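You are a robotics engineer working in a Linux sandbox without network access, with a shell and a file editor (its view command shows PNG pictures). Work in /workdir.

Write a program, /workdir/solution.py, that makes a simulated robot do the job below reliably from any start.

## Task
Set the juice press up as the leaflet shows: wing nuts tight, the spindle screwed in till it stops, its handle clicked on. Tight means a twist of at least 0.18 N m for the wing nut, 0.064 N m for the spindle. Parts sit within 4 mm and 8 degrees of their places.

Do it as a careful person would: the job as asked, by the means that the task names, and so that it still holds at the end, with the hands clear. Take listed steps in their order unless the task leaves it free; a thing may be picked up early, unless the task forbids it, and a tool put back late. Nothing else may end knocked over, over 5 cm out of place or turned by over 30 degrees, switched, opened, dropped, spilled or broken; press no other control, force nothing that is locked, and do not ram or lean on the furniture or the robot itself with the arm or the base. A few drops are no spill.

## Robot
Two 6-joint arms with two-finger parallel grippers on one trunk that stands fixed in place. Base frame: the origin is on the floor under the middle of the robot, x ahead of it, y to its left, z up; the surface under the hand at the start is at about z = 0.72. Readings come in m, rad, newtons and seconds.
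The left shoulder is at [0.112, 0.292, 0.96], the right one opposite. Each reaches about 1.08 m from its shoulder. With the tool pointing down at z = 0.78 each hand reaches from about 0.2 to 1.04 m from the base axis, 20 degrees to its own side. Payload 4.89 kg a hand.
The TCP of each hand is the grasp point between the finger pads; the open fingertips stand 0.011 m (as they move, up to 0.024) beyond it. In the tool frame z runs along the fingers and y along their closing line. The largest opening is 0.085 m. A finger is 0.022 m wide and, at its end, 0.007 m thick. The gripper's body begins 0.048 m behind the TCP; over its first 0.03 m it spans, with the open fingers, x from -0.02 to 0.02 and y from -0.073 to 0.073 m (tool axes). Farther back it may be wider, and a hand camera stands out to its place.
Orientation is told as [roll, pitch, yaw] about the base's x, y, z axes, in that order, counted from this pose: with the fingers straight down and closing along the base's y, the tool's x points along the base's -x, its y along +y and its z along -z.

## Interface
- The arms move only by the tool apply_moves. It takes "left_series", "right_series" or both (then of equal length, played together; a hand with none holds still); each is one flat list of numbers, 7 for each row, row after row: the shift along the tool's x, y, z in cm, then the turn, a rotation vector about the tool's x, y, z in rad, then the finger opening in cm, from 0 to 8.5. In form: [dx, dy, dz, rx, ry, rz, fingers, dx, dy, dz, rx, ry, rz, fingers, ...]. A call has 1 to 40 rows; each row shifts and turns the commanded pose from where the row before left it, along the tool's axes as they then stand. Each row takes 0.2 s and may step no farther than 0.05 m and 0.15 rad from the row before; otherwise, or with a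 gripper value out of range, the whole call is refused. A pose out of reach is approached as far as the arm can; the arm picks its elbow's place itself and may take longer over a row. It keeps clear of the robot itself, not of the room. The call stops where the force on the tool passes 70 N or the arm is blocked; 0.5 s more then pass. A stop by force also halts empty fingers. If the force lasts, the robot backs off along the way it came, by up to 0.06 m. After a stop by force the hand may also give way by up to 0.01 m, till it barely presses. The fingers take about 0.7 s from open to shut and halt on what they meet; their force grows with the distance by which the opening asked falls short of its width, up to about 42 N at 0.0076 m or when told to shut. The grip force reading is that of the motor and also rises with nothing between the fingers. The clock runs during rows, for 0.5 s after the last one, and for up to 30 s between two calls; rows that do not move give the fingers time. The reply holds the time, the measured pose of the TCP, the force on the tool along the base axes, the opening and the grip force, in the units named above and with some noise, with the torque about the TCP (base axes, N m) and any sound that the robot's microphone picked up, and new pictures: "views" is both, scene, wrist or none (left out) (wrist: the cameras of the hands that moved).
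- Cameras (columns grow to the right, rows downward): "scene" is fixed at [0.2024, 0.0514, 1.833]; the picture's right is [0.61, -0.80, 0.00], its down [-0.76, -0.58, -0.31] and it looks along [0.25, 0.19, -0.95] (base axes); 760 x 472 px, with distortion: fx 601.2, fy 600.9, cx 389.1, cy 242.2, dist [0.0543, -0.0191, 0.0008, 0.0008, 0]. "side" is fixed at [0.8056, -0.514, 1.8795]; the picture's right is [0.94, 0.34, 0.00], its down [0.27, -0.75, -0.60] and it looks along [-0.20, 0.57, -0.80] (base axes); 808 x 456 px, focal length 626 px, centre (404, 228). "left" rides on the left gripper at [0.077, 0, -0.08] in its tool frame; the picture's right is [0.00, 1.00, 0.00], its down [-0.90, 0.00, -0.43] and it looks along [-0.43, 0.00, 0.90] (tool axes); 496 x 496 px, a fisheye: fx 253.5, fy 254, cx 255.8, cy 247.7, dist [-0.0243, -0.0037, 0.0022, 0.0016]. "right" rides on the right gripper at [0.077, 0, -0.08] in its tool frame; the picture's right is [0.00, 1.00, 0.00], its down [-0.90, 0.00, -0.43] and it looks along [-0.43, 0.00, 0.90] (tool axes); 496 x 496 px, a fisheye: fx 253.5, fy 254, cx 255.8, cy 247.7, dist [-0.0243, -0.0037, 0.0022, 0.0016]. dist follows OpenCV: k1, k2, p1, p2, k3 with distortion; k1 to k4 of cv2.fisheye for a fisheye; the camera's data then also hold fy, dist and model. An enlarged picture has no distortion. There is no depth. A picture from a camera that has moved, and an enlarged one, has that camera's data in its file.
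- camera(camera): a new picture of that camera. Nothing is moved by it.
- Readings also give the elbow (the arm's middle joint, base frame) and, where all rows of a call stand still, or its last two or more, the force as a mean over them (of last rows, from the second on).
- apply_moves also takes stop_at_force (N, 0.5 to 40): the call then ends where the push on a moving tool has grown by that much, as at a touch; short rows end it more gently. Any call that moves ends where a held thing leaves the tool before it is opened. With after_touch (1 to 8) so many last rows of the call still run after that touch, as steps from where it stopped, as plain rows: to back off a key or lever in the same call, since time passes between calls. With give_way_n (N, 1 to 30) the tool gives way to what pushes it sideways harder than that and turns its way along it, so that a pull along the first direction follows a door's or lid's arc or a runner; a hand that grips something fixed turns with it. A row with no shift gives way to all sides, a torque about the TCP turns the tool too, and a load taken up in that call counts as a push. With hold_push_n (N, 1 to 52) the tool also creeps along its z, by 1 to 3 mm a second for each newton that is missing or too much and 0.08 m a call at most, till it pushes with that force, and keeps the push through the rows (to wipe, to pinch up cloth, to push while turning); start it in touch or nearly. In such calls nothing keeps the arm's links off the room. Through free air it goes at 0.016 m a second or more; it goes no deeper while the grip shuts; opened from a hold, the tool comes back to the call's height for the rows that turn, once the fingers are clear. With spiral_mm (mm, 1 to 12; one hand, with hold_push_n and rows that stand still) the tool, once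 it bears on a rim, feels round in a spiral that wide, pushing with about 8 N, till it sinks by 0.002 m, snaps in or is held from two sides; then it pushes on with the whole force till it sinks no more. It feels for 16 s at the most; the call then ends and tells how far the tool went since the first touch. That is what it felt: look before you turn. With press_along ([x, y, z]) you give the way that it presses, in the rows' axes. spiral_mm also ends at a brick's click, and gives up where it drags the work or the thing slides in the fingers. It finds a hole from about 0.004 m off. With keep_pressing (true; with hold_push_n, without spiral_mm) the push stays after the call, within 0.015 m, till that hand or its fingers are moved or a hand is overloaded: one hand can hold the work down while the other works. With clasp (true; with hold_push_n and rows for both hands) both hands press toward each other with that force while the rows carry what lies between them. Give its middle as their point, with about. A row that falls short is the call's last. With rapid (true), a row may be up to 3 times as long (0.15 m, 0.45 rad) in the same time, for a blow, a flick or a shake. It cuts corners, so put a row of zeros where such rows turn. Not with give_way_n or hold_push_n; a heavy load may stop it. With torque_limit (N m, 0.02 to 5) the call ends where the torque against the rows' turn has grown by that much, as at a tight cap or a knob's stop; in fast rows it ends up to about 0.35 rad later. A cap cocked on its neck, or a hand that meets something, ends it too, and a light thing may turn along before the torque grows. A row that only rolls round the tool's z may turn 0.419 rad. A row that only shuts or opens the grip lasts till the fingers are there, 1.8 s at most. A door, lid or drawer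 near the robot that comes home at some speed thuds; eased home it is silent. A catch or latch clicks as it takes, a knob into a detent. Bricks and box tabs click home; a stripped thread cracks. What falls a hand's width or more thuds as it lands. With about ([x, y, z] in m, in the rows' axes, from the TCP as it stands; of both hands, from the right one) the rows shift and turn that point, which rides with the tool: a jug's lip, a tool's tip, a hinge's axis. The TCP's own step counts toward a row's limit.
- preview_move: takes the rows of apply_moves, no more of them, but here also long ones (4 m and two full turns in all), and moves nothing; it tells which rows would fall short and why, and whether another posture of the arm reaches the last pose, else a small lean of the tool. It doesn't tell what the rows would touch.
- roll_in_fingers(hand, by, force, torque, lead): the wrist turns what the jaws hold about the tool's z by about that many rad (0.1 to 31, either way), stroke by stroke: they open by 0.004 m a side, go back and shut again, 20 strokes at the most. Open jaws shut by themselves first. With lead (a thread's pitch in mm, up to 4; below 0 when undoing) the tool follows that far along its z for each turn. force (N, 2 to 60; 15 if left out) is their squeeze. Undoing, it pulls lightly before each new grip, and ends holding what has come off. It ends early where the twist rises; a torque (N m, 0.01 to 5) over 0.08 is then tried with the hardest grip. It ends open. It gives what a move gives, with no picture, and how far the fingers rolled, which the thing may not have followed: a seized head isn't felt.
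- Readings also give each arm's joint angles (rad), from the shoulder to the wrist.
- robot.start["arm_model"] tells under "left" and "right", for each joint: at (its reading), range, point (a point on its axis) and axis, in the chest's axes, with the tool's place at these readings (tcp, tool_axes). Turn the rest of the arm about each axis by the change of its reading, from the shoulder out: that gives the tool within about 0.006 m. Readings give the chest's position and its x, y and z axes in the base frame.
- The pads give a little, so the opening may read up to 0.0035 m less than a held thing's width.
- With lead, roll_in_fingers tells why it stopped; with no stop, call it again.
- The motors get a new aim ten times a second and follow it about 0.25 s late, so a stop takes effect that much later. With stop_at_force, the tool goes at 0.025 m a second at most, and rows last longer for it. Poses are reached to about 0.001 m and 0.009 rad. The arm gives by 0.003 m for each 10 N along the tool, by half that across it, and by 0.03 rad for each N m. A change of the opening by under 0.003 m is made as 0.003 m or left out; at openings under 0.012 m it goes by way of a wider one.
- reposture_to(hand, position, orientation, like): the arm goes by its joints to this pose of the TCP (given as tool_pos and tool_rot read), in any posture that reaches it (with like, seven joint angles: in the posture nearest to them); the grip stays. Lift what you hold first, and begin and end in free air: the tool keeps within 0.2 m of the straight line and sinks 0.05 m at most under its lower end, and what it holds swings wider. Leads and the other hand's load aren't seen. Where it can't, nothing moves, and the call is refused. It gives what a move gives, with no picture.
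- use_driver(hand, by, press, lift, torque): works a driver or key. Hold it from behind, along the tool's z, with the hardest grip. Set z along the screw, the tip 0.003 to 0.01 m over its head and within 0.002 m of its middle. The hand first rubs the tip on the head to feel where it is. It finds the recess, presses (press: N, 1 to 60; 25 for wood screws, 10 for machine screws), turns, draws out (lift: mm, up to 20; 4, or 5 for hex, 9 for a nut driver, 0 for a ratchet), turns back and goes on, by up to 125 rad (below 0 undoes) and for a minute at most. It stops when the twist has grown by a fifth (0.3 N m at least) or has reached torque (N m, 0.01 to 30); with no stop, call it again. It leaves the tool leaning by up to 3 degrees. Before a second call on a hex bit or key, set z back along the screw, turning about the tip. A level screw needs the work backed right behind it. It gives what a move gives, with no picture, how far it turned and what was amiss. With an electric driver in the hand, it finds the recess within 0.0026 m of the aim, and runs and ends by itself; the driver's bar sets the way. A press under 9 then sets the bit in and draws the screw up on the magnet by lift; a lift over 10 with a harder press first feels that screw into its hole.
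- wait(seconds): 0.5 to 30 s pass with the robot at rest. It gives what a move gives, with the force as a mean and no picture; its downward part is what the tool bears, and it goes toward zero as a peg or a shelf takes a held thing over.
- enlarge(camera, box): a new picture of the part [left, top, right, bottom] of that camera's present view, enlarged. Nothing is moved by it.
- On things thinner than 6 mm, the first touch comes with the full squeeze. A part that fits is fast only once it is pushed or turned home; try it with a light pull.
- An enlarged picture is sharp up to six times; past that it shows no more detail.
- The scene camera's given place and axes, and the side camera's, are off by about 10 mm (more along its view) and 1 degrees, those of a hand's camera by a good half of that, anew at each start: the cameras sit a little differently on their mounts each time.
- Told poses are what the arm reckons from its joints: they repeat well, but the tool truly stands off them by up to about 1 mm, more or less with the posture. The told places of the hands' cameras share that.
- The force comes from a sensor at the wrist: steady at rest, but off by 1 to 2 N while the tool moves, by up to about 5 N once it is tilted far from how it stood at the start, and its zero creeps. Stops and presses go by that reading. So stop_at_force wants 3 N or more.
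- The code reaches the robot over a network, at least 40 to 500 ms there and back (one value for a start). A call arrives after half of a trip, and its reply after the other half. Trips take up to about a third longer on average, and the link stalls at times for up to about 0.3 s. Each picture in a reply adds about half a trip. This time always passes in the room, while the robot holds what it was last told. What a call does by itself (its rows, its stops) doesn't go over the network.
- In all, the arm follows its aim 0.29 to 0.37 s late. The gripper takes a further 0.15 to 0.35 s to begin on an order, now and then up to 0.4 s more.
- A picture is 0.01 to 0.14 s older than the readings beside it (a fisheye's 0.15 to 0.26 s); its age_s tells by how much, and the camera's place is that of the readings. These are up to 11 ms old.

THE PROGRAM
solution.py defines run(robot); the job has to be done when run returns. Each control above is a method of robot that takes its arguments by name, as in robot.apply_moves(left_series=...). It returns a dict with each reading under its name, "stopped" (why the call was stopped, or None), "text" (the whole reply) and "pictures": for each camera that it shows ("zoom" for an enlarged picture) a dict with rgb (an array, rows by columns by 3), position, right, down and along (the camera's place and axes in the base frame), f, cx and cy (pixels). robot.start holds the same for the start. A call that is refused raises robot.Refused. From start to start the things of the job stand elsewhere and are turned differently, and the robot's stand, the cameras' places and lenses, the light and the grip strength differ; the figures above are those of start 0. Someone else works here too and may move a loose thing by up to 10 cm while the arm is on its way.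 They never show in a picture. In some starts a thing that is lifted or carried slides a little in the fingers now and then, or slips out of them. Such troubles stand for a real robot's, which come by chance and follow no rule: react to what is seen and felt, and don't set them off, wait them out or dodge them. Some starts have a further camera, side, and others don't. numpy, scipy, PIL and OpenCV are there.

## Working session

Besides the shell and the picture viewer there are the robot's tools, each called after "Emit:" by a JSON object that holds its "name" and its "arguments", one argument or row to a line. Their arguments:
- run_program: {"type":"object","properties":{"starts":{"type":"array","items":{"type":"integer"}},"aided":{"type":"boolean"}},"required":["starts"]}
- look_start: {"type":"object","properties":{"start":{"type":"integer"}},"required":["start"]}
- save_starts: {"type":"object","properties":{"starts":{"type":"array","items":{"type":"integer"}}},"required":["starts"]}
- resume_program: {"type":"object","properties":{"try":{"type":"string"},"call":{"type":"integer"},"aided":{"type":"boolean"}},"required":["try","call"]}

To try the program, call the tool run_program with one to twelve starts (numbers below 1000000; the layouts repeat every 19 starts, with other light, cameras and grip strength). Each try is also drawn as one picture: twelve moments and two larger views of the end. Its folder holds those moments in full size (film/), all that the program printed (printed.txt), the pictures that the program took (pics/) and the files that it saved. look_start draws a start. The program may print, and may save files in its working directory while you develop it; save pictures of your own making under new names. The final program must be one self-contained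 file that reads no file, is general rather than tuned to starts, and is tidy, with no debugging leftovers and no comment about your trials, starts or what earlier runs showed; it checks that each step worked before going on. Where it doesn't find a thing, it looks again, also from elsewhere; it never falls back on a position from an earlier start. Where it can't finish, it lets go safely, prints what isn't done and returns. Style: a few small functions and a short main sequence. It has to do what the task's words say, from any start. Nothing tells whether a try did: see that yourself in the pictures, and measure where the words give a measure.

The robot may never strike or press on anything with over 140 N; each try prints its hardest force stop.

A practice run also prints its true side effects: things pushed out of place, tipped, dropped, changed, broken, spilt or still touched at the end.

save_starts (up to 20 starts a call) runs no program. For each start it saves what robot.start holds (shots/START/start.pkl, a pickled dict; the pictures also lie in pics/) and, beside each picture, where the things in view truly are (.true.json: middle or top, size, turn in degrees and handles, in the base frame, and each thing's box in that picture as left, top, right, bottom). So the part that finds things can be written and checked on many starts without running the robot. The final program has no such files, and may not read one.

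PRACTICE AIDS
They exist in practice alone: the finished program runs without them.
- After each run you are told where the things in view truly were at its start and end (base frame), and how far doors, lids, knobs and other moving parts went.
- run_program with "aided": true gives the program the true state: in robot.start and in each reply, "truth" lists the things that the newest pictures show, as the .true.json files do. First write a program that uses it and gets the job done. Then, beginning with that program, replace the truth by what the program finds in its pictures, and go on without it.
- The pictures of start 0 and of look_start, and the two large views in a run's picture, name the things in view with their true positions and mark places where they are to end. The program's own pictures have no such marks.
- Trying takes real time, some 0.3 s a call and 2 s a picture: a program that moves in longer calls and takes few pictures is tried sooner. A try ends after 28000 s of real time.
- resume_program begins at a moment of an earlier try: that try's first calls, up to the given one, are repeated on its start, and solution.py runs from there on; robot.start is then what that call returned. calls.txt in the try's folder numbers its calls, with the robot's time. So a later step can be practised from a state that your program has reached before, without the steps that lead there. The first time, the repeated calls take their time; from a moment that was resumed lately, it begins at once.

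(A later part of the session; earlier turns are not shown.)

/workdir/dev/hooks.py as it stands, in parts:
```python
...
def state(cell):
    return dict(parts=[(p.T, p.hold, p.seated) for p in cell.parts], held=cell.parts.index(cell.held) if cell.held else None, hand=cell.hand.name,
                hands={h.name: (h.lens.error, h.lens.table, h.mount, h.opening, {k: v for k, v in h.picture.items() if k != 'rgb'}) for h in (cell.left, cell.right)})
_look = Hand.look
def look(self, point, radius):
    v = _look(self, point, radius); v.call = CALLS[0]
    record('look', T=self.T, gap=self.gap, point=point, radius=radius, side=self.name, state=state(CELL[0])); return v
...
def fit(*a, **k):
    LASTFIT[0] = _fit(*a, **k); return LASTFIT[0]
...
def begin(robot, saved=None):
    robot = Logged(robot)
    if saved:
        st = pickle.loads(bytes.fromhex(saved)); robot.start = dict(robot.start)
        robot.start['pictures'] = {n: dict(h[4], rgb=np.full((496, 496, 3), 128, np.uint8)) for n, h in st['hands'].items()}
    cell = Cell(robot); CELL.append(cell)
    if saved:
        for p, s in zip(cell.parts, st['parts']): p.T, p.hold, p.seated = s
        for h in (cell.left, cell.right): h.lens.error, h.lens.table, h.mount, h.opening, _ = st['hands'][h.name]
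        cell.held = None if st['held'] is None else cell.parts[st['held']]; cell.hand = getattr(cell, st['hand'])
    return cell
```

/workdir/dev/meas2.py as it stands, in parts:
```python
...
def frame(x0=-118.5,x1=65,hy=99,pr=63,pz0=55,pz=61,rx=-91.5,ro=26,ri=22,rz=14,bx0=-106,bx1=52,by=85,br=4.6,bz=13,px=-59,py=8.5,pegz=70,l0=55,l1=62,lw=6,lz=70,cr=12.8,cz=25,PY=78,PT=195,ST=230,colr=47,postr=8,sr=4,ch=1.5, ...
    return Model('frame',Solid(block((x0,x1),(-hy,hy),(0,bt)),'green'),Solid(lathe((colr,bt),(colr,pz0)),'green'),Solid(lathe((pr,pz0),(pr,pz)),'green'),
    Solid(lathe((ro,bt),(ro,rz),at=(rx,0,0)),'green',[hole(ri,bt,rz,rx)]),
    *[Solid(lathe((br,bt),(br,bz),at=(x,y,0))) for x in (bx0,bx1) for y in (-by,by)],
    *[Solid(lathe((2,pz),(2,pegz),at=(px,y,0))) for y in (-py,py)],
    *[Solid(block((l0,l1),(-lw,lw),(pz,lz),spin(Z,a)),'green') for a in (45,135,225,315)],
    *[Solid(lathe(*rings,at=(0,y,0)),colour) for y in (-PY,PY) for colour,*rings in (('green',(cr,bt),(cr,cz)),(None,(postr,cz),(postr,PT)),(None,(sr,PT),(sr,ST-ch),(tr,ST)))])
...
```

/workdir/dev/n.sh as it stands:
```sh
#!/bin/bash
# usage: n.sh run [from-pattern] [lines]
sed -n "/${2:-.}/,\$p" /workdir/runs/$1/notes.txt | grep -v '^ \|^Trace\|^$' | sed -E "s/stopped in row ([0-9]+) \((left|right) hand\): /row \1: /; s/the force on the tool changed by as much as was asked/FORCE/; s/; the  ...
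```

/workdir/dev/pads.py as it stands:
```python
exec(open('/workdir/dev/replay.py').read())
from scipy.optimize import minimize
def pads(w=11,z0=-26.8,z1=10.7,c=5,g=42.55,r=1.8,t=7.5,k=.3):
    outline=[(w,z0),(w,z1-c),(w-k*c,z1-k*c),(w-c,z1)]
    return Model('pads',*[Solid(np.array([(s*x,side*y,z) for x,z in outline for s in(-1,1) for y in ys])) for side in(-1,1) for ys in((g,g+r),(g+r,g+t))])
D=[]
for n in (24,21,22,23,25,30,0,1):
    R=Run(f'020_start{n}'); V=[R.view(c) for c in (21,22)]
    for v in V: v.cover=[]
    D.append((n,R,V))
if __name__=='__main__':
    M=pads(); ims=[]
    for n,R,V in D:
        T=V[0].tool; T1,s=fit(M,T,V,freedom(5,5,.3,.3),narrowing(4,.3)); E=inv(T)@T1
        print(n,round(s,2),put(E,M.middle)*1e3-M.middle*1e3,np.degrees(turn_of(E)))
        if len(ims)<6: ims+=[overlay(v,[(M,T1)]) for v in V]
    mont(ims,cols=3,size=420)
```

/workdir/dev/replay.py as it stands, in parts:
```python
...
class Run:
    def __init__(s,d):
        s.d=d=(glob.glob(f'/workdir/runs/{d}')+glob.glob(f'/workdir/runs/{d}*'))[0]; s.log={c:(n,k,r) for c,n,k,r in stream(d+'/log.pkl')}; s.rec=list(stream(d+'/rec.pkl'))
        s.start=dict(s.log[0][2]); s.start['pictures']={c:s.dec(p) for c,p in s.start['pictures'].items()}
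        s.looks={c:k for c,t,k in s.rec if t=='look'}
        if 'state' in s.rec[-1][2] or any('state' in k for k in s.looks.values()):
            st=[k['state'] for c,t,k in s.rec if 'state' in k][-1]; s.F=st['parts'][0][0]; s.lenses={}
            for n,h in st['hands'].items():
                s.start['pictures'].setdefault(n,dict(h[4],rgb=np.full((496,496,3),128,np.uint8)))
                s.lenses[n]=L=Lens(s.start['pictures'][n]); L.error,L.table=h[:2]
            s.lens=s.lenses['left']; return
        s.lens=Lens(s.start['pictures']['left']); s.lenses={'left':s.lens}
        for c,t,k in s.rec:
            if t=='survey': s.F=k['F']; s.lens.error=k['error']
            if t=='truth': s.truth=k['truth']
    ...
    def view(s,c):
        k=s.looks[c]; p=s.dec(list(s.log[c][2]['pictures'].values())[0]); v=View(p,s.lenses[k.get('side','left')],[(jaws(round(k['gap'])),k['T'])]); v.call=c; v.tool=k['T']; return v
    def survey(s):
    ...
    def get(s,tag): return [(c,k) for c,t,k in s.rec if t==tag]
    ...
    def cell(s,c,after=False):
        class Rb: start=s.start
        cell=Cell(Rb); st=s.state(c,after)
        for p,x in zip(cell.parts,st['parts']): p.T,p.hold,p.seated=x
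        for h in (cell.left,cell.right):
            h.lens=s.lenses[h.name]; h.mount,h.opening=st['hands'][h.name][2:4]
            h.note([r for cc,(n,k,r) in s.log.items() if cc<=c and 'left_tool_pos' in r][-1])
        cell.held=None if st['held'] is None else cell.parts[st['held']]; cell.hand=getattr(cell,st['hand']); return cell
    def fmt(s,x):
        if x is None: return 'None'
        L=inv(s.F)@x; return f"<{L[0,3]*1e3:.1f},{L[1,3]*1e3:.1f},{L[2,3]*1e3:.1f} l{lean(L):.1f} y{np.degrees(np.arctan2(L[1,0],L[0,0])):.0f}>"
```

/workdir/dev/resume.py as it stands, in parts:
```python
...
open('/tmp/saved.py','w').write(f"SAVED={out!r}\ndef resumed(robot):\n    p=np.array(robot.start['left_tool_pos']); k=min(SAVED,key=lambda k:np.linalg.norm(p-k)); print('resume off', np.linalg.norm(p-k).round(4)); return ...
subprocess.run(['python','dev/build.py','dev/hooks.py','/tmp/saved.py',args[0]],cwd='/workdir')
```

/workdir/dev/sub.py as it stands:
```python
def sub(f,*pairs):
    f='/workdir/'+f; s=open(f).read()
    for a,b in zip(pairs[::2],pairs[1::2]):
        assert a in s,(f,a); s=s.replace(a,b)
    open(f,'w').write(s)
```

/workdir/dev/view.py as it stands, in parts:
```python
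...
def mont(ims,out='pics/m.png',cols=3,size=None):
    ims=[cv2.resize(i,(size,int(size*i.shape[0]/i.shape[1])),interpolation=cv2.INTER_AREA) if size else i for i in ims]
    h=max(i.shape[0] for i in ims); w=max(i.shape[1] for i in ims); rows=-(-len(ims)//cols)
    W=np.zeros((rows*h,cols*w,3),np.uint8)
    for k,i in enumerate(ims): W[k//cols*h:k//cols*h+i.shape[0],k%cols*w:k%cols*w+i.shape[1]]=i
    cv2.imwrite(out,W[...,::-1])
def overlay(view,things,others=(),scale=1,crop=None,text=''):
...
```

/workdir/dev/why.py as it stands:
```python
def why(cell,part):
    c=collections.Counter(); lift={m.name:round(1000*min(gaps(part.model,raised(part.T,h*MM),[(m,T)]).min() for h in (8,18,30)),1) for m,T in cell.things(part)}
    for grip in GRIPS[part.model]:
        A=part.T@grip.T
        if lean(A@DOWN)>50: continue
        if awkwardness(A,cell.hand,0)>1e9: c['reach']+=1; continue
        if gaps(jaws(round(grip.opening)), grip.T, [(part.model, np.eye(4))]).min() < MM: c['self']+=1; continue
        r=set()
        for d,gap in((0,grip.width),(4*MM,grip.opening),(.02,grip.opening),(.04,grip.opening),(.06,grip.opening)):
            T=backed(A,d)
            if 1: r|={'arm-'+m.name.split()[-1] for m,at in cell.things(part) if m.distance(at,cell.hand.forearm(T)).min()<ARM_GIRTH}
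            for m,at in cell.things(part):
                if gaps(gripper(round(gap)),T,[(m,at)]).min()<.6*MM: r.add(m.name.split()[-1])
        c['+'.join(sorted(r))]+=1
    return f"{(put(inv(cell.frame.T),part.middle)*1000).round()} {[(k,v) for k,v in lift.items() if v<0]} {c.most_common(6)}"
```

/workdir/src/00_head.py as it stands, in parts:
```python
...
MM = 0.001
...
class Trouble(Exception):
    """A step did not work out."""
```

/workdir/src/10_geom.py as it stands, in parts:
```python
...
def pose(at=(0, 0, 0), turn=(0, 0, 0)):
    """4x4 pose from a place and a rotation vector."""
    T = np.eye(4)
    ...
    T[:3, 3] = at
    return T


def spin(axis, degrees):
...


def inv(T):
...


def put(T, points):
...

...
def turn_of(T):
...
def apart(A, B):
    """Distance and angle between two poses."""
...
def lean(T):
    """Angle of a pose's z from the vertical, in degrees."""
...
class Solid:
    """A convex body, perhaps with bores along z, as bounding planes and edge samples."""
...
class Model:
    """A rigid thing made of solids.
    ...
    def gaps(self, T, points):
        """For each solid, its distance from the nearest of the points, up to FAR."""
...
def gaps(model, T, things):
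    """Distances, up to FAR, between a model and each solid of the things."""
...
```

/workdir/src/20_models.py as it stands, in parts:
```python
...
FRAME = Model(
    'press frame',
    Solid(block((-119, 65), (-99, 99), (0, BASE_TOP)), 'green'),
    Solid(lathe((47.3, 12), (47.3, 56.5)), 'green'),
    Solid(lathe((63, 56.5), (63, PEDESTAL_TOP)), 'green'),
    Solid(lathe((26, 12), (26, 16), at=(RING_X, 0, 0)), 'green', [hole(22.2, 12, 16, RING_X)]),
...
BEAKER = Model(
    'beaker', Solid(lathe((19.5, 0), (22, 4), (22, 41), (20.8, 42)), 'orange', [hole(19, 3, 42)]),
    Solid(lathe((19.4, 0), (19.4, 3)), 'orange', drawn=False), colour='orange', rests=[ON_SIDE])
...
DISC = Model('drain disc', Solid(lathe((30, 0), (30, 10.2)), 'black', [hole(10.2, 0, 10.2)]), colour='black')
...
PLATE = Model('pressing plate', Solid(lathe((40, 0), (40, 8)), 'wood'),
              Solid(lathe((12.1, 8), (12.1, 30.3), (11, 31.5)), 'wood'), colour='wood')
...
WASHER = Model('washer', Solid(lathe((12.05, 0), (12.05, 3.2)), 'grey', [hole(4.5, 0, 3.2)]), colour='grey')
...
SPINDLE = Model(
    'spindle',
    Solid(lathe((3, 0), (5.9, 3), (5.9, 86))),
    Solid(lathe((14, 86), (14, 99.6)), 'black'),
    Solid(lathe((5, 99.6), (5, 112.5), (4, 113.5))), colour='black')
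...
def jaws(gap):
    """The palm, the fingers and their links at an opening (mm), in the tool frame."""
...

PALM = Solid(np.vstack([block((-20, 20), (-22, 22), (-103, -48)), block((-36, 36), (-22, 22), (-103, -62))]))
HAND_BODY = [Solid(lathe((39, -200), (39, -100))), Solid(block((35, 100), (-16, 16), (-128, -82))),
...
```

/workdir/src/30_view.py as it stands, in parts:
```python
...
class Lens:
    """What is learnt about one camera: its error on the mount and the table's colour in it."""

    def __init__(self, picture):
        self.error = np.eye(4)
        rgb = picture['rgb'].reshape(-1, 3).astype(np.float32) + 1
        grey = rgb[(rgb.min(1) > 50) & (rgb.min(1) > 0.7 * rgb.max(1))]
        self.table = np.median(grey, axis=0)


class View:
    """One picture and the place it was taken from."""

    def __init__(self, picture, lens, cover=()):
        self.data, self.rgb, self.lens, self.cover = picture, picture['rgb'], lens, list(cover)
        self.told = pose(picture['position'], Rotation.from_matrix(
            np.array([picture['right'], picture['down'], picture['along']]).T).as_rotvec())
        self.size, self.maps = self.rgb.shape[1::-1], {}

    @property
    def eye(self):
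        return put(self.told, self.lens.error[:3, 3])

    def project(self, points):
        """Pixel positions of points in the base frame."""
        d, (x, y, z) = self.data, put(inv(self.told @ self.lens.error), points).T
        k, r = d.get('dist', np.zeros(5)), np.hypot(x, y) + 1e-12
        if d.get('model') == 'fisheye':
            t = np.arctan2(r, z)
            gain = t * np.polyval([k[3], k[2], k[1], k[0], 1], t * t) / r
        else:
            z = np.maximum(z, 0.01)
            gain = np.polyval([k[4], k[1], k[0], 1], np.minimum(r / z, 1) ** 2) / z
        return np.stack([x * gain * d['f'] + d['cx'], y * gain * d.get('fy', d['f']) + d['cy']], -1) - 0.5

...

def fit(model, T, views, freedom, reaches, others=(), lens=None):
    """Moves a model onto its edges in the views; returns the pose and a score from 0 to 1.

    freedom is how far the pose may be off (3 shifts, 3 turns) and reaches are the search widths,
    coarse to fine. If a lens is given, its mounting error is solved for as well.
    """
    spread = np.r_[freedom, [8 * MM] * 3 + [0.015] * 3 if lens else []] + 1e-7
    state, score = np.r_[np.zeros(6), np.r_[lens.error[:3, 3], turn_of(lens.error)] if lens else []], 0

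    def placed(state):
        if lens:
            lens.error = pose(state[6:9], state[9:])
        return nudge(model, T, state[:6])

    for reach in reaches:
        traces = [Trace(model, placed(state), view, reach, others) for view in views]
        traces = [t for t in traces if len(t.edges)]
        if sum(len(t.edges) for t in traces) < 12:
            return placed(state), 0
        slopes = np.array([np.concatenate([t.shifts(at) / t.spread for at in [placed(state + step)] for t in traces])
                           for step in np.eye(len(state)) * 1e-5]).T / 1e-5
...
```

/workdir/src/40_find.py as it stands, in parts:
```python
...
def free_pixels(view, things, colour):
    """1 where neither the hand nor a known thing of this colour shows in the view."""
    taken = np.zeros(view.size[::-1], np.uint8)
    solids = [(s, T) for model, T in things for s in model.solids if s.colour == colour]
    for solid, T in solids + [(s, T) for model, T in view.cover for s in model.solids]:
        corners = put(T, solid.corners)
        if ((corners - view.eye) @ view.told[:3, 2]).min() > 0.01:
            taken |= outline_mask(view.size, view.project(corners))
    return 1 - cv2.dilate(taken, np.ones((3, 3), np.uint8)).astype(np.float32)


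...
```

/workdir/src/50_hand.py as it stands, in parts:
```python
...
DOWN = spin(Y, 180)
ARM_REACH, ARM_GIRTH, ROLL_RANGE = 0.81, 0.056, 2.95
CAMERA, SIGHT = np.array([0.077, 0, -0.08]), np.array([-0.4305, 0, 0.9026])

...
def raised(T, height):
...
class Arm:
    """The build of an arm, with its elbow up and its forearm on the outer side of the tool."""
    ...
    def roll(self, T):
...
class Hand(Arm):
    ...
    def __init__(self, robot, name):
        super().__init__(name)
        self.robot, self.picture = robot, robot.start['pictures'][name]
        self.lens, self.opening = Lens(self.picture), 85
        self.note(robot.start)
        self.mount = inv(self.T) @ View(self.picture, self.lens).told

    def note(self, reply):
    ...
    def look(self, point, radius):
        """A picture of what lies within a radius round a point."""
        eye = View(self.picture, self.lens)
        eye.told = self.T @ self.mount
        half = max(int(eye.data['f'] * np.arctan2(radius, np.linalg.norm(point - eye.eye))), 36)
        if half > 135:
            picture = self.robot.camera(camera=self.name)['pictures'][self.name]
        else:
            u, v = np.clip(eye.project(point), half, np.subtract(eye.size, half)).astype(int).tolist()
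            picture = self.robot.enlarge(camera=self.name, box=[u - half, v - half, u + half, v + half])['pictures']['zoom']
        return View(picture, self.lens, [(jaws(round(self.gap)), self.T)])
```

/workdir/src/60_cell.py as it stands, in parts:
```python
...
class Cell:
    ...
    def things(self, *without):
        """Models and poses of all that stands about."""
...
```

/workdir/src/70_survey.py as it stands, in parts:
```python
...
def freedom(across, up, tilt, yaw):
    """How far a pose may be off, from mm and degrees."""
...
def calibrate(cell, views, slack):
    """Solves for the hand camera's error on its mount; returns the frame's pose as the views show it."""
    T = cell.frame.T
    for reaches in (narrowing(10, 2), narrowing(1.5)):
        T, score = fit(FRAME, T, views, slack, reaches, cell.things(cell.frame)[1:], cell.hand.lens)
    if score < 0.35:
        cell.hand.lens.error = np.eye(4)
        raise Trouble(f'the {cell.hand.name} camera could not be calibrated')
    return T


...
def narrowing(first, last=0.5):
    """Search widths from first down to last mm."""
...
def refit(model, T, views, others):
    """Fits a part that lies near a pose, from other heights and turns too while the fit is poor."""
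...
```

View /workdir/pics/m.png

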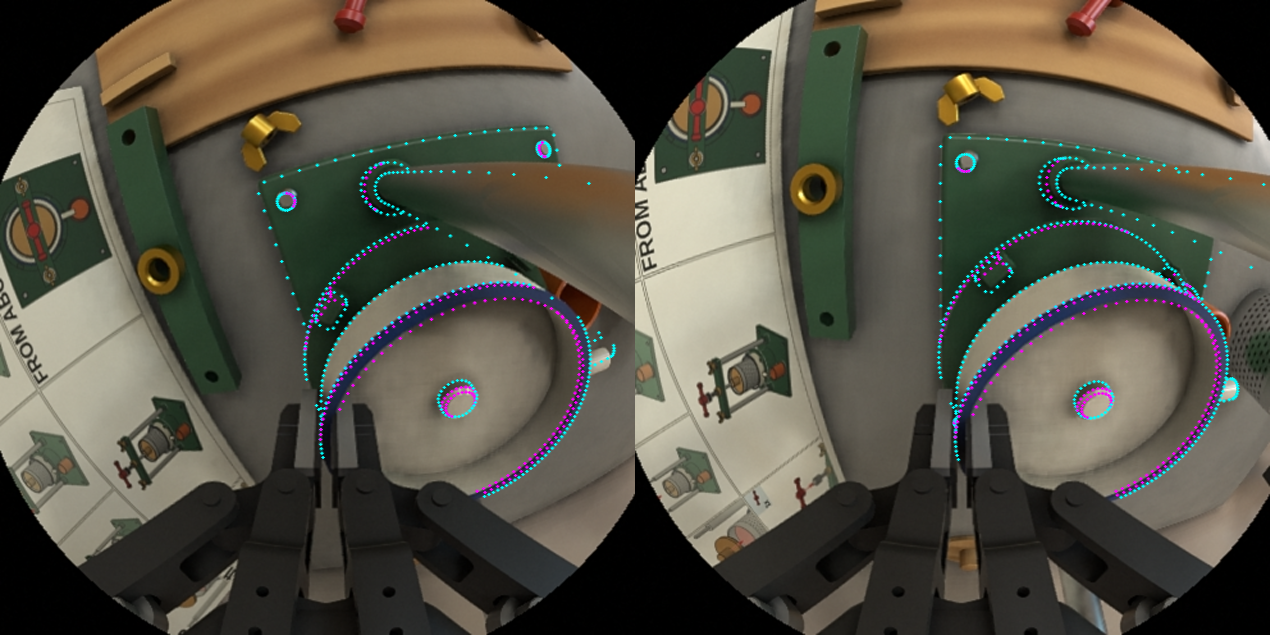

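```bash
cd /workdir; export OMP_NUM_THREADS=1 OPENBLAS_NUM_THREADS=1; cat > /tmp/a.py <<'E'
__name__='x'
exec(open('/workdir/dev/pads.py').read())
M=pads(w=11,z0=-26.75,z1=10.7,c=4.8,g=42.55,r=1.5,t=6.5)
for n,R2,V in D[:6]:
    R=Run(f'019_start{n}'); ys=[]
    for c,k in R.get('carry'):
        st=k['state']; i=st['held']
        if i is None or st['hand']!='left': continue
        m=R.cell(c,True).parts[i].model; H=st['parts'][i][1]
        if m in (BEAKER,DISC,PLATE,WASHER,SPINDLE): ys.append(put(H,m.middle)[1]*1e3)
    R2.lens.error=R.lens.error; T=V[0].tool
    T1,s=fit(M,T,V,freedom(5,5,.3,.3),narrowing(4,.2))
    print(n,np.array(ys).round(1),'mean',np.mean(ys).round(2),'pads',(put(inv(T)@T1,M.middle)-M.middle)*1e3)
E
time python /tmp/a.py
```

```text
24 [1.8 2.2 2.6 2.6 2.6 2.3 2.1] mean 2.31 pads [ 0.06  2.67 -1.5 ]
21 [0.2 0.4 0.4 0.1 0.1 0.3] mean 0.25 pads [ 0.69  0.23 -0.72]
22 [-0.5  0.  -0.   0.3 -0.3 -0.4] mean -0.14 pads [ 0.43 -0.12 -0.76]
23 [ 0.1  0.2  0.2  0.4 -0.1 -0.4] mean 0.08 pads [ 0.22  0.15 -0.59]
25 [-0.7 -0.3 -0.7] mean -0.57 pads [ 0.81 -0.86 -0.29]
30 [ 0.   0.   0.4  0.1 -0.3 -0.3] mean -0.0 pads [ 0.65  0.39 -0.33]
real	0m10.332s
user	0m9.371s
sys	0m0.453s
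```

```bash
cd /workdir; export OMP_NUM_THREADS=1 OPENBLAS_NUM_THREADS=1; cat > /tmp/a.py <<'E'
exec(open('/workdir/dev/replay.py').read())
np.set_printoptions(precision=2)
for n in (24,21,22,25):
    R=Run(f'020_start{n}'); mount=R.cell(24).left.mount
    print(n,'mount',mount[:3,3]*1e3,mount[:3,2]*100,mount[:3,0]*100)
    nominal=pose(CAMERA,Rotation.from_matrix(np.array([Y,np.cross(SIGHT,Y),SIGHT]).T).as_rotvec())
    for c in (3,6,16,18,20,21,22):
        v=R.view(c); D=inv(v.tool)@v.told@inv(nominal); print('  ',c,D[:3,3]*1e3,np.degrees(turn_of(D)))
p=R.log[20][2]['pictures']['zoom']; print(repr(p['position'].tolist()),p['right'].tolist(),R.log[19][2]['left_tool_pos'],R.log[19][2]['left_tool_rot'])
E
time python /tmp/a.py
```

```text
24 mount [ 77.18   0.31 -80.22] [-42.79   0.09  90.38] [  0.01 100.    -0.09]
   3 [0.14 0.23 0.19] [-0.04  0.02  0.03]
   6 [ 0.59 -0.62 -0.11] [ 0.14  0.1  -0.01]
   16 [-0.72  0.21 -0.11] [-0.04 -0.05  0.08]
   18 [-0.23 -0.34 -0.31] [-0.01 -0.08  0.04]
   20 [-0.35  0.43 -0.36] [-0.06  0.02  0.08]
   21 [-0.3   0.51 -0.35] [-0.06  0.02  0.08]
   22 [-0.3   0.51 -0.36] [-0.06  0.01  0.08]
21 mount [ 76.8   -0.35 -80.2 ] [-43.1    0.28  90.24] [  0.04 100.    -0.29]
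   3 [ 0.03 -0.24 -0.27] [-0.08  0.03 -0.07]
   6 [-0.32  0.16  0.15] [-0.07  0.09 -0.03]
   16 [ 0.13  0.04 -0.24] [ 0.06 -0.06 -0.09]
   18 [-0.04 -0.21  0.08] [ 0.17 -0.02 -0.05]
   20 [ 0.4  -0.21 -0.11] [-0.1  -0.14 -0.06]
   21 [ 0.4  -0.21 -0.12] [-0.09 -0.14 -0.06]
   22 [ 0.39 -0.21 -0.12] [-0.09 -0.14 -0.06]
22 mount [ 76.76  -0.47 -80.05] [-43.11   0.02  90.23] [  0.13 100.     0.03]
   3 [-0.22 -0.15 -0.28] [-0.03 -0.07 -0.02]
   6 [-0.32  0.25  0.15] [-0.04 -0.   -0.  ]
   16 [ 0.14 -0.35  0.02] [-0.03  0.03 -0.01]
   18 [0.37 0.13 0.16] [-0.02  0.01 -0.01]
   20 [-0.22 -0.27 -0.09] [ 0.05 -0.   -0.06]
   21 [-0.22 -0.27 -0.09] [ 0.06 -0.   -0.07]
   22 [-0.22 -0.27 -0.09] [ 0.06 -0.   -0.07]
25 mount [ 76.8  -0.3 -80.3] [-43.18  -0.05  90.2 ] [  0.06 100.     0.08]
   3 [-0.49 -0.41 -0.3 ] [ 0.07 -0.06  0.  ]
   6 [-0.43  0.61 -0.18] [-0.09 -0.03 -0.05]
   16 [ 0.12 -0.48 -0.09] [ 0.1   0.08 -0.02]
   18 [0.54 0.25 0.53] [ 0.03  0.09 -0.04]
   20 [ 0.29 -0.63 -0.02] [0.12 0.06 0.02]
   21 [ 0.29 -0.63 -0.02] [0.12 0.06 0.01]
   22 [ 0.29 -0.63 -0.01] [0.13 0.06 0.01]
[0.7797, 0.2778, 1.1632] [-0.8576, 0.5026, 0.1095] [0.8006, 0.335, 1.0701] [0.114, 0.197, 1.063]
real	0m2.239s
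user	0m2.092s
sys	0m0.081s
```

```bash
cd /workdir; W=170 dev/n.sh 019_start24 'DONE washer' 400 | grep -v "!\|follow\|regrip" | sed -n 10,52p;  W=170 dev/n.sh 019_start24 'fingers missed' 400 | head -3;  W=170 dev/n.sh 019_start24 'DONE washer' 400 | grep -B5 "fingers missed"
```

```text
[392 812s]   confirm washer <0.5,-78.9,212.5 l0.1 y-90> 0.725
[392 812s] do DONE washer
[396 818s]   find wing nut <-193.8,-320.2,9.8 l92.4 y177> 0.722
[398 824s]   approach Grip(w37.6 c1.0 tilt54) <-196.1,-320.0,12.5 l90.8 y176> 0.751 lean 38
[403 835s]    close_on TROUBLE the fingers missed the wing nut
[409 844s]   find wing nut <-199.4,-334.8,8.3 l90.8 y173> 0.624
[411 849s]   approach Grip(w37.6 c1.0 tilt54) <-199.4,-335.0,8.4 l90.0 y173> 0.612 lean 37
[416 860s]   close_on gap 38.0 F [-0.6,-0.2,0.9] off [0.4,0.3,-0.4]
[418 862s]   hold <-201.4,-335.3,28.1 l88.9 y173> moved [0.4,2.0,0.5] [-0.4,-1.1,-0.2] 0.8 gap 38.0 F [-0.7,-0.6,-0.6]
[420 870s]    hold <0.9,76.6,244.1 l0.4 y90> moved [0.2,-0.2,0.2] [-0.2,-0.3,0.3] 0.659 gap 38.0 F [1.5,-0.4,0.2]
[420 870s]   carry <0.2,77.7,221.8 l0.0 y90> 0.502 lean 53
[422 874s]   lower <-0.7,77.9,222.2 l0.1 y90> gap 38.0 F [1.3,2.2,3.0]
[424 880s]   release gap 46.4 F [1.7,-1.0,-0.6]
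[425 880s]   confirm wing nut <-0.6,77.9,221.7 l0.0 y89> 0.639
[508 1063s]   tighten True 0.37 0.39 2.18
[512 1069s]   confirm wing nut <1.5,76.2,215.4 l0.3 y62> 0.583
[512 1069s] do DONE wing nut
[516 1077s]   find wing nut <59.9,-132.5,8.4 l89.9 y-150> 0.507
[516 1077s]   approach None <59.9,-132.5,8.4 l89.9 y-150> 0.507 lean 13
[528 1107s]     search wing nut <58.4,-130.3,9.4 l89.0 y-149>
[528 1107s]    find wing nut <58.4,-130.3,9.4 l89.0 y-149> 0.7
[542 1139s]      search wing nut <58.7,-131.2,10.2 l91.9 y-148>
[542 1139s]     find wing nut <58.7,-131.2,10.2 l91.9 y-148> 0.701
[556 1169s]      search wing nut <58.7,-131.2,10.2 l91.6 y-148>
[556 1169s]     find wing nut <58.7,-131.2,10.2 l91.6 y-148> 0.711
[570 1200s]      search wing nut <58.5,-131.0,9.2 l89.6 y-148>
[570 1200s]     find wing nut <58.5,-131.0,9.2 l89.6 y-148> 0.741
[584 1230s]      search wing nut <58.5,-130.6,9.1 l88.8 y-149>
[584 1230s]     find wing nut <58.5,-130.6,9.1 l88.8 y-149> 0.691
[584 1230s]     approach TROUBLE the wing nut could not be approached
[590 1244s]   find wing nut <58.5,-130.9,9.3 l90.5 y-148> 0.738
[590 1244s]   approach None <58.5,-130.9,9.3 l90.5 y-148> 0.738 lean 13
[594 1254s]    find wing nut <58.8,-130.9,9.2 l90.3 y-148> 0.752
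[608 1286s]      search wing nut <58.7,-131.0,9.5 l89.6 y-148>
[608 1286s]     find wing nut <58.7,-131.0,9.5 l89.6 y-148> 0.741
[622 1318s]      search wing nut <58.3,-130.6,8.9 l89.1 y-149>
[622 1318s]     find wing nut <58.3,-130.6,8.9 l89.1 y-149> 0.667
[636 1351s]      search wing nut <58.5,-130.5,8.7 l88.6 y-148>
[636 1351s]     find wing nut <58.5,-130.5,8.7 l88.6 y-148> 0.697
[650 1383s]      search wing nut <58.9,-131.1,9.7 l92.0 y-148>
[650 1383s]     find wing nut <58.9,-131.1,9.7 l92.0 y-148> 0.698
[650 1383s]     approach TROUBLE the wing nut could not be approached
[656 1396s]   find wing nut <58.6,-131.0,9.7 l92.2 y-149> 0.697
[403 835s]    close_on TROUBLE the fingers missed the wing nut
[409 844s]   find wing nut <-199.4,-334.8,8.3 l90.8 y173> 0.624
[411 849s]   approach Grip(w37.6 c1.0 tilt54) <-199.4,-335.0,8.4 l90.0 y173> 0.612 lean 37
[391 812s]   release gap 32.0 F [0.4,-0.3,0.3]
[392 812s]   confirm washer <0.5,-78.9,212.5 l0.1 y-90> 0.725
[392 812s] do DONE washer
[396 818s]   find wing nut <-193.8,-320.2,9.8 l92.4 y177> 0.722
[398 824s]   approach Grip(w37.6 c1.0 tilt54) <-196.1,-320.0,12.5 l90.8 y176> 0.751 lean 38
[403 835s]    close_on TROUBLE the fingers missed the wing nut
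```

```bash
cd /workdir; cat > /tmp/e.py <<'E'
exec(open('/workdir/dev/sub.py').read())
sub('src/20_models.py', '''PALM = Solid(''', '''def pad(inner, outer):
    outline = [(11, -26.75), (11, 5.9), (9.55, 9.25), (6.2, 10.7)]
    return Solid(np.array([(side * x, y, z) for x, z in outline for side in (-1, 1) for y in (inner, outer)]))


OPEN_PADS = Model('pads', *[pad(side * y, side * (y + thick)) for side in (-1, 1) for y, thick in ((42.7, 1.5), (44.2, 5))])
MOUNT = pose((0.077, 0, -0.08)) @ spin(Y, -25.5) @ spin(Z, 90)
PALM = Solid(''')
sub('src/30_view.py', '''    """What is learnt about one camera: its error on the mount and the table's colour in it."""''',
 '''    """What is learnt about a hand's camera: its error on the mount, in the tool frame, and the table's colour in it."""''',
'''    """One picture and the place it was taken from."""

    def __init__(self, picture, lens, cover=()):
        self.data, self.rgb, self.lens, self.cover = picture, picture['rgb'], lens, list(cover)
        self.told = pose(picture['position'], Rotation.from_matrix(
            np.array([picture['right'], picture['down'], picture['along']]).T).as_rotvec())
        self.size, self.maps = self.rgb.shape[1::-1], {}

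    @property
    def eye(self):
        return put(self.told, self.lens.error[:3, 3])
''', '''    """One picture, the tool pose it was taken at, and the jaws that cover some of it."""

    def __init__(self, picture, lens, gap):
        axes = Rotation.from_matrix(np.array([picture['right'], picture['down'], picture['along']]).T)
        self.data, self.rgb, self.lens = picture, picture['rgb'], lens
        self.tool = pose(picture['position'], axes.as_rotvec()) @ inv(MOUNT)
        self.size, self.maps, self.cover = self.rgb.shape[1::-1], {}, [(jaws(round(gap)), self.tool)]

    @property
    def camera(self):
        return self.tool @ self.lens.error @ MOUNT

    @property
    def eye(self):
        return self.camera[:3, 3]
''', 'put(inv(self.told @ self.lens.error), points)', 'put(inv(self.camera), points)',
'def fit(model, T, views, freedom, reaches, others=(), lens=None):', 'def fit(model, T, views, freedom, reaches, others=(), mount=()):',
'''coarse to fine. If a lens is given, its mounting error is solved for as well.''', '''coarse to fine. If the mount is given a freedom too, the camera's error is solved for as well.''',
'''    spread = np.r_[freedom, [8 * MM] * 3 + [0.015] * 3 if lens else []] + 1e-7
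    state, score = np.r_[np.zeros(6), np.r_[lens.error[:3, 3], turn_of(lens.error)] if lens else []], 0

    def placed(state):
        if lens:
            lens.error = pose(state[6:9], state[9:])
''', '''    spread, error = np.r_[freedom, mount] + 1e-7, views[0].lens.error
    state, score = np.zeros(len(spread)), 0

    def placed(state):
        if len(mount):
            views[0].lens.error = pose(state[6:9], state[9:]) @ error
''')
sub('src/40_find.py', 'view.told[:3, 2]', 'view.camera[:3, 2]')
sub('src/50_hand.py', "CAMERA, SIGHT = np.array([0.077, 0, -0.08]), np.array([-0.4305, 0, 0.9026])", "CAMERA, SIGHT = MOUNT[:3, 3], MOUNT[:3, 2]",
'''        self.mount = inv(self.T) @ View(self.picture, self.lens).told
''', '',
'''        eye = View(self.picture, self.lens)
        eye.told = self.T @ self.mount
''', '''        eye = View(self.picture, self.lens, self.gap)
        eye.tool = self.T
''', "return View(picture, self.lens, [(jaws(round(self.gap)), self.T)])", "return View(picture, self.lens, self.gap)")
sub('src/70_survey.py', '''    """Solves for the hand camera's error on its mount; returns the frame's pose as the views show it."""
    T = cell.frame.T
    for reaches in (narrowing(10, 2), narrowing(1.5)):
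        T, score = fit(FRAME, T, views, slack, reaches, cell.things(cell.frame)[1:], cell.hand.lens)
    if score < 0.35:
        cell.hand.lens.error = np.eye(4)
        raise Trouble(f'the {cell.hand.name} camera could not be calibrated')
    return T
''', '''    """Finds the camera's error on its mount from the frame and the open pads; returns the frame's pose."""
    hand, others = cell.hand, cell.things(cell.frame)[1:]
    pads = [hand.look(put(hand.T, np.array([0, y, -0.008])), 0.04) for y in (-0.046, 0.046)]
    pads[0].cover = pads[1].cover = []
    T = fit(FRAME, cell.frame.T, views, slack, narrowing(10, 1), others, freedom(8, 8, 1, 1))[0]
    merit = fit(OPEN_PADS, pads[0].tool, pads, np.zeros(6), narrowing(5, 0.25), (), freedom(4, 4, 0, 0))[1]
    T, score = fit(FRAME, T, views, slack, narrowing(3), others, freedom(0, 0, 0.5, 0.5))
    if min(score, merit) < 0.3:
        hand.lens.error = np.eye(4)
        raise Trouble(f'the {hand.name} camera could not be calibrated')
    return T
''')
sub('dev/hooks.py', 'h.lens.table, h.mount, h.opening, {k', 'h.lens.table, None, h.opening, {k', 'h.lens.table, h.mount, h.opening, _', 'h.lens.table, _, h.opening, _')
sub('dev/replay.py', "L.error,L.table=h[:2]", "L.error,L.table=h[:2]; L.error=L.error if h[2] is None else MOUNT@L.error@inv(MOUNT)",
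 "v=View(p,s.lenses[k.get('side','left')],[(jaws(round(k['gap'])),k['T'])]); v.call=c; v.tool=k['T']; return v", "v=View(p,s.lenses[k.get('side','left')],k['gap']); v.call=c; return v",
 "h.mount,h.opening=st['hands'][h.name][2:4]", "h.opening=st['hands'][h.name][3]")
E
python /tmp/e.py; export OMP_NUM_THREADS=1 OPENBLAS_NUM_THREADS=1; cat > dev/recal.py <<'E'
exec(open('/workdir/dev/replay.py').read())
def recal(n,verbose=False):
    R=Run(f'020_start{n}'); V=[R.view(c) for c in (21,22)]; W=[R.view(c) for c in R.looks if 3<c<=20]
    cell=R.cell(24,True); it=iter(V); cell.left.look=lambda *a: next(it); R.lens.error=np.eye(4); cell.frame.T=R.state(20)['parts'][0][0]
    T=calibrate(cell,W,freedom(15,10,0,3)); L=R.lens
    if verbose:
        sp=np.array([(fit(FRAME,T,[v],freedom(3,0,0,0),narrowing(2,.5))[0]-T)[:2,3]*1e3 for v in W])
        T1,s=fit(OPEN_PADS,V[0].tool,V,freedom(3,3,0,0),narrowing(2,.25))
        print(n,(T[:3,3]*1e3).round(1),np.degrees(turn_of(T))[2].round(2),round(fit(FRAME,T,W,np.zeros(6),[.5*MM])[1],3),L.error[:3,3]*1e3,np.degrees(turn_of(L.error)),'spread',sp.std(0),'pads',round(s,2),(inv(V[0].tool)@T1)[:3,3]*1e3)
    return T,L.error
if __name__=='__main__':
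    for n in (24,21,22,23,25,30,0,1): recal(n,True)
E
python dev/recal.py
```

```text
24 [624.5 264.2 719.7] 0.16 0.47 [ 3.29  0.17 13.  ] [0.11 0.15 0.14] spread [0.95 0.66] pads 0.74 [-0.   -0.02  0.1 ]
21 [675.3 213.3 719.9] 0.06 0.596 [0.45 3.35 1.04] [-0.38  0.21  0.17] spread [0.17 0.23] pads 0.8 [-0.  0.  0.]
22 [675.8 262.2 719.2] 0.06 0.512 [ 2.76 -3.44 -9.82] [ 0.13  0.04 -0.38] spread [0.3  0.16] pads 0.72 [-0.01  0.   -0.01]
23 [725.5 261.4 719. ] -0.08 0.494 [ 6.85  6.73 -2.46] [0.03 0.17 0.23] spread [0.35 0.25] pads 0.75 [-0.01 -0.    0.01]
25 [775.8 211.1 720. ] 0.07 0.513 [0.38 3.22 2.42] [ 0.15 -0.31  0.25] spread [0.21 0.23] pads 0.77 [ 0.01 -0.   -0.  ]
30 [675.8 211.7 720.6] 0.01 0.522 [ 7.09 -1.55  1.5 ] [-0.39 -0.08  0.14] spread [0.26 0.2 ] pads 0.78 [-0.02 -0.   -0.  ]
0 [574.6 262.3 720.6] 0.07 0.586 [-2.31  2.46  4.68] [-0.64 -0.3  -0.25] spread [0.23 0.23] pads 0.8 [ 0.01 -0.    0.  ]
1 [625.  312.5 719.6] 0.02 0.506 [ 6.49 -3.42 -9.83] [-0.59  0.09  0.42] spread [0.32 0.14] pads 0.73 [-0.02  0.   -0.01]
```

```bash
cd /workdir; export OMP_NUM_THREADS=1 OPENBLAS_NUM_THREADS=1; cat > /tmp/a.py <<'E'
__name__='x'; exec(open('/workdir/dev/recal.py').read())
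T,E=recal(24); R=Run('019_start24'); R.lens.error=E; arm=Arm('left')
for c in [c for c in R.looks if 3<c<=20]:
    v=R.view(c); d=(fit(FRAME,T,[v],freedom(3,0,0,0),narrowing(3,.5))[0]-T)[:2,3]*1e3
    print(c,d,'tool',v.tool[:3,3],'lean',round(lean(v.tool@DOWN)),'roll',round(arm.roll(v.tool),2),R.log[c-1 if c!=4 else 2][2]['left_joint angles'])
# re-run part fits
for cs,i in (((54,56,58),3),((394,396,398),10),((514,516),11),((592,594,596),11)):
    cell=R.cell(cs[-1]); cell.frame.T=T; p=cell.parts[i]; V=[R.view(c) for c in cs]
    for k in (2,3)[:len(cs)-1]:
        T1,s=refit(p.model,p.T,V[:k],cell.things(p)[1:]); print(cs[:k],p.model.name,put(T1,p.model.middle)*1e3,round(s,2),[round(fit(p.model,T1,[v],freedom(.3,.3,.3,.3),[.7*MM],cell.things(p)[1:])[1],2) for v in V[:k]],[round(fit(p.model,T1,[v],freedom(3,.3,.3,.3),narrowing(3),cell.things(p)[1:])[1],2) for v in V[:k]])
E
python /tmp/a.py
```

```text
4 [-0.01  0.62] tool [0.45 0.22 1.16] lean 11 roll -0.15 [0.147, -0.072, 0.0, 1.56, 1.307, 1.543, 0.147]
6 [-1.16  1.15] tool [0.59 0.37 1.07] lean 4 roll 1.59 [-0.187, 0.07, 0.0, 1.689, 1.758, 1.497, -1.585]
8 [-1.69  1.52] tool [0.43 0.45 1.09] lean 21 roll 0.34 [-0.354, -0.105, 0.0, 1.763, 1.319, 1.691, -0.339]
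10 [ 0.36 -0.66] tool [0.47 0.27 1.  ] lean 22 roll -0.06 [0.061, -0.271, 0.0, 2.334, 2.454, 1.593, 0.061]
12 [1.06 0.6 ] tool [0.44 0.08 1.09] lean 20 roll -0.38 [0.408, 0.175, 0.0, 1.475, 1.319, 1.436, 0.382]
14 [ 0.04 -0.05] tool [0.63 0.04 1.09] lean 21 roll -1.03 [0.278, 0.51, 0.0, 1.058, 1.388, 1.257, 1.031]
16 [ 1.45 -0.2 ] tool [0.61 0.1  1.13] lean 10 roll -1.96 [0.377, 0.372, 0.0, 1.162, 1.473, 1.724, 1.958]
18 [-0.07 -0.27] tool [0.6  0.27 1.05] lean 20 roll -2.68 [-0.049, -0.014, 0.0, 1.951, 2.257, 1.407, 2.683]
20 [-0.86 -0.1 ] tool [0.63 0.42 1.09] lean 13 roll -0.73 [-0.307, 0.222, 0.0, 1.443, 1.499, 1.415, 0.728]
(54, 56) pan [703.07 471.08 731.23] 0.71 [np.float64(0.81), np.float64(0.79)] [np.float64(0.75), np.float64(0.71)]
(54, 56, 58) pan [702.81 471.01 731.59] 0.66 [np.float64(0.81), np.float64(0.79), np.float64(0.77)] [np.float64(0.75), np.float64(0.7), np.float64(0.7)]
(394, 396) wing nut [431.41 -46.9  729.34] 0.67 [np.float64(0.71), np.float64(0.73)] [np.float64(0.67), np.float64(0.71)]
(394, 396, 398) wing nut [431.3  -46.96 729.34] 0.7 [np.float64(0.71), np.float64(0.73), np.float64(0.79)] [np.float64(0.68), np.float64(0.7), np.float64(0.75)]
(514, 516) wing nut [678.54 141.5  728.27] 0.54 [np.float64(0.79), np.float64(0.54)] [np.float64(0.79), np.float64(0.56)]
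(592, 594) wing nut [678.14 141.18 729.56] 0.63 [np.float64(0.72), np.float64(0.72)] [np.float64(0.69), np.float64(0.69)]
(592, 594, 596) wing nut [678.37 140.87 729.6 ] 0.6 [np.float64(0.69), np.float64(0.71), np.float64(0.76)] [np.float64(0.69), np.float64(0.68), np.float64(0.71)]
```

```bash
cd /workdir; export OMP_NUM_THREADS=1 OPENBLAS_NUM_THREADS=1; cat > /tmp/a.py <<'E'
exec(open('/workdir/dev/replay.py').read()); exec(open('/workdir/dev/why.py').read())
R=Run('019_start25'); cell=R.cell(185,True)
for p in cell.parts: print(p.model.name,R.fmt(p.T),p.seated)
p=cell.parts[12]; print(why(cell,p)); print(why(cell,cell.parts[13]))
print({m.name:round(1000*min(gaps(p.model,raised(p.T,h*MM),[(m,T)]).min() for h in (7,14,20)),1) for m,T in cell.things(p)})
mont([overlay(R.view(c),cell.things()[1:],scale=1.28) for c in (183,185)],cols=2)
E
python /tmp/a.py
```

```text
press frame <-0.0,0.0,0.0 l0.0 y-0> False
parts board <-34.4,-239.1,9.3 l10.3 y1> False
cross beam <1.2,0.2,196.0 l0.0 y90> True
pan <-0.2,0.4,62.0 l0.0 y-0> True
basket <0.1,1.0,71.3 l0.0 y60> True
pressing plate <-0.9,1.1,129.6 l0.0 y-76> True
beaker <-91.8,0.3,12.0 l0.0 y-75> True
drain disc <0.4,0.3,66.0 l0.0 y-120> True
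spindle <-40.5,-304.8,8.7 l0.0 y-1> False
handle <-239.7,-61.7,-0.1 l0.0 y152> False
wing nut <133.7,-312.5,15.1 l89.0 y50> False
wing nut <154.6,-254.2,8.0 l89.9 y-5> False
washer <-130.0,-179.7,16.6 l0.6 y0> False
washer None False
[-130. -180.   18.] [] [('board', 1408), ('reach', 140), ('board+spindle', 47), ('arm-beam+board', 29), ('arm-beam+arm-frame+beam+board+frame', 23), ('arm-beam+arm-frame+beam+board', 12)]Traceback (most recent call last):
  File "/tmp/a.py", line 4, in <module>
    p=cell.parts[12]; print(why(cell,p)); print(why(cell,cell.parts[13]))
                                                ~~~^^^^^^^^^^^^^^^^^^^^^
  File "<string>", line 2, in why
  File "<string>", line 2, in <genexpr>
  File "/workdir/src/50_hand.py", line 14, in raised
    return pose(Z * height) @ T
           ~~~~~~~~~~~~~~~~~^~~
ValueError: matmul: Input operand 1 does not have enough dimensions (has 0, gufunc core with signature (n?,k),(k,m?)->(n?,m?) requires 1)
```

View /workdir/pics/m.png

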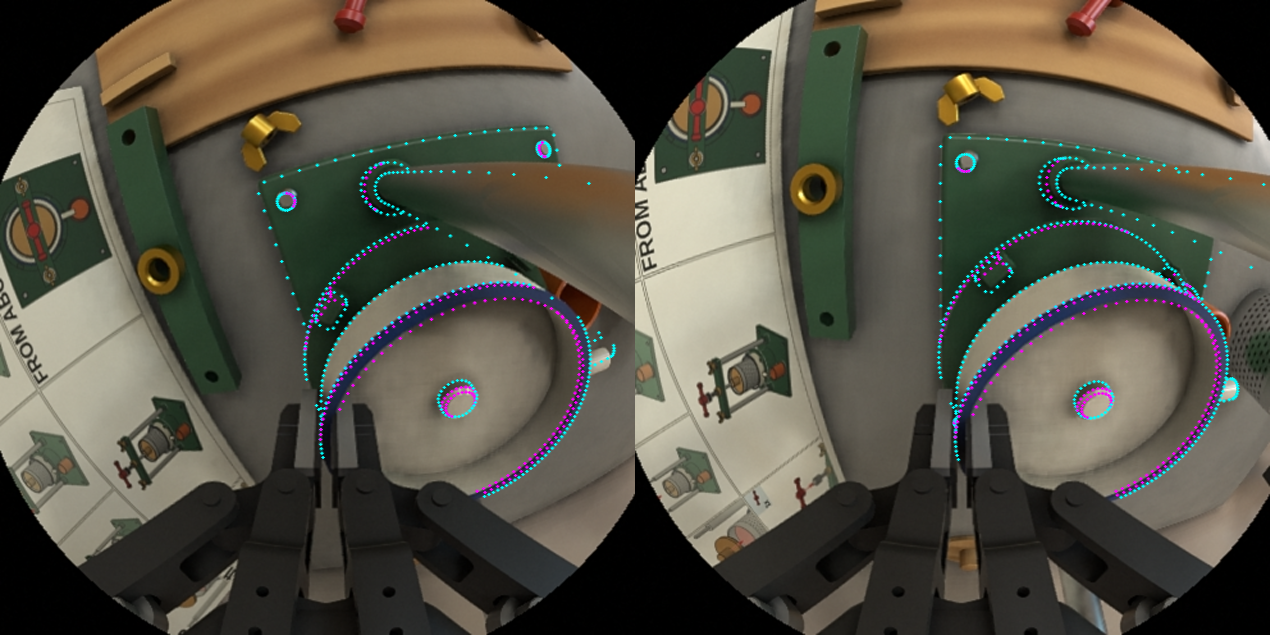

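```bash
cd /workdir; export OMP_NUM_THREADS=1 OPENBLAS_NUM_THREADS=1; cat > /tmp/a.py <<'E'
exec(open('/workdir/dev/replay.py').read())
for n in (21,22,23,24,25,27,29,30):
  R=Run(f'019_start{n}'); 
  for i in (1,13,12) if n==25 else (1,):
    last=None; out=[]
    for c,t,k in R.rec:
        if 'state' not in k: continue
        T=k['state']['parts'][i][0]; s=R.fmt(T)
        if s!=last and (T is None or last in(None,'None') or apart(T,LT)[0]>.002 or apart(T,LT)[1]>.02): out.append(f'{c}{s}'); last=s; LT=T
    print(n,i,' '.join(out[:7]))
R=Run('019_start25'); cell=R.cell(24,True)
mont([overlay(R.view(c),cell.things()[2:],scale=1.28) for c in (12,14,183,185)],cols=2)
E
python /tmp/a.py
```

```text
21 1 3None 20<-25.3,-230.3,-0.8 l0.0 y1>
22 1 3None 22<-7.7,-240.2,-0.4 l0.0 y0>
23 1 3None 20<-7.7,-240.0,-0.8 l0.0 y-0>
24 1 3None 22<-7.0,-240.3,-1.3 l0.0 y-0>
25 1 3None 22<-7.7,-240.2,-0.1 l0.0 y0> 68<-31.1,-240.4,5.3 l4.5 y1> 91<-34.4,-239.1,9.3 l10.3 y1>
25 13 3None
25 12 3None 24<-130.0,-179.9,17.8 l0.2 y0> 72<-130.4,-179.7,16.7 l1.9 y0> 185<-130.0,-179.7,16.6 l0.6 y0> 215<-129.9,-179.6,16.4 l0.9 y-1> 233<-130.2,-179.5,16.9 l0.4 y-2>
27 1 3None 22<-7.3,-240.5,-0.0 l0.0 y0>
29 1 3None 20<-7.3,-240.4,-0.4 l0.0 y0> 407<-6.9,-241.4,6.4 l2.6 y1> 577<-7.3,-239.6,0.0 l0.0 y0> 631<-9.5,-240.4,6.2 l3.9 y-0>
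30 1 3None 22<-21.2,-236.9,-0.2 l0.0 y-1>
```

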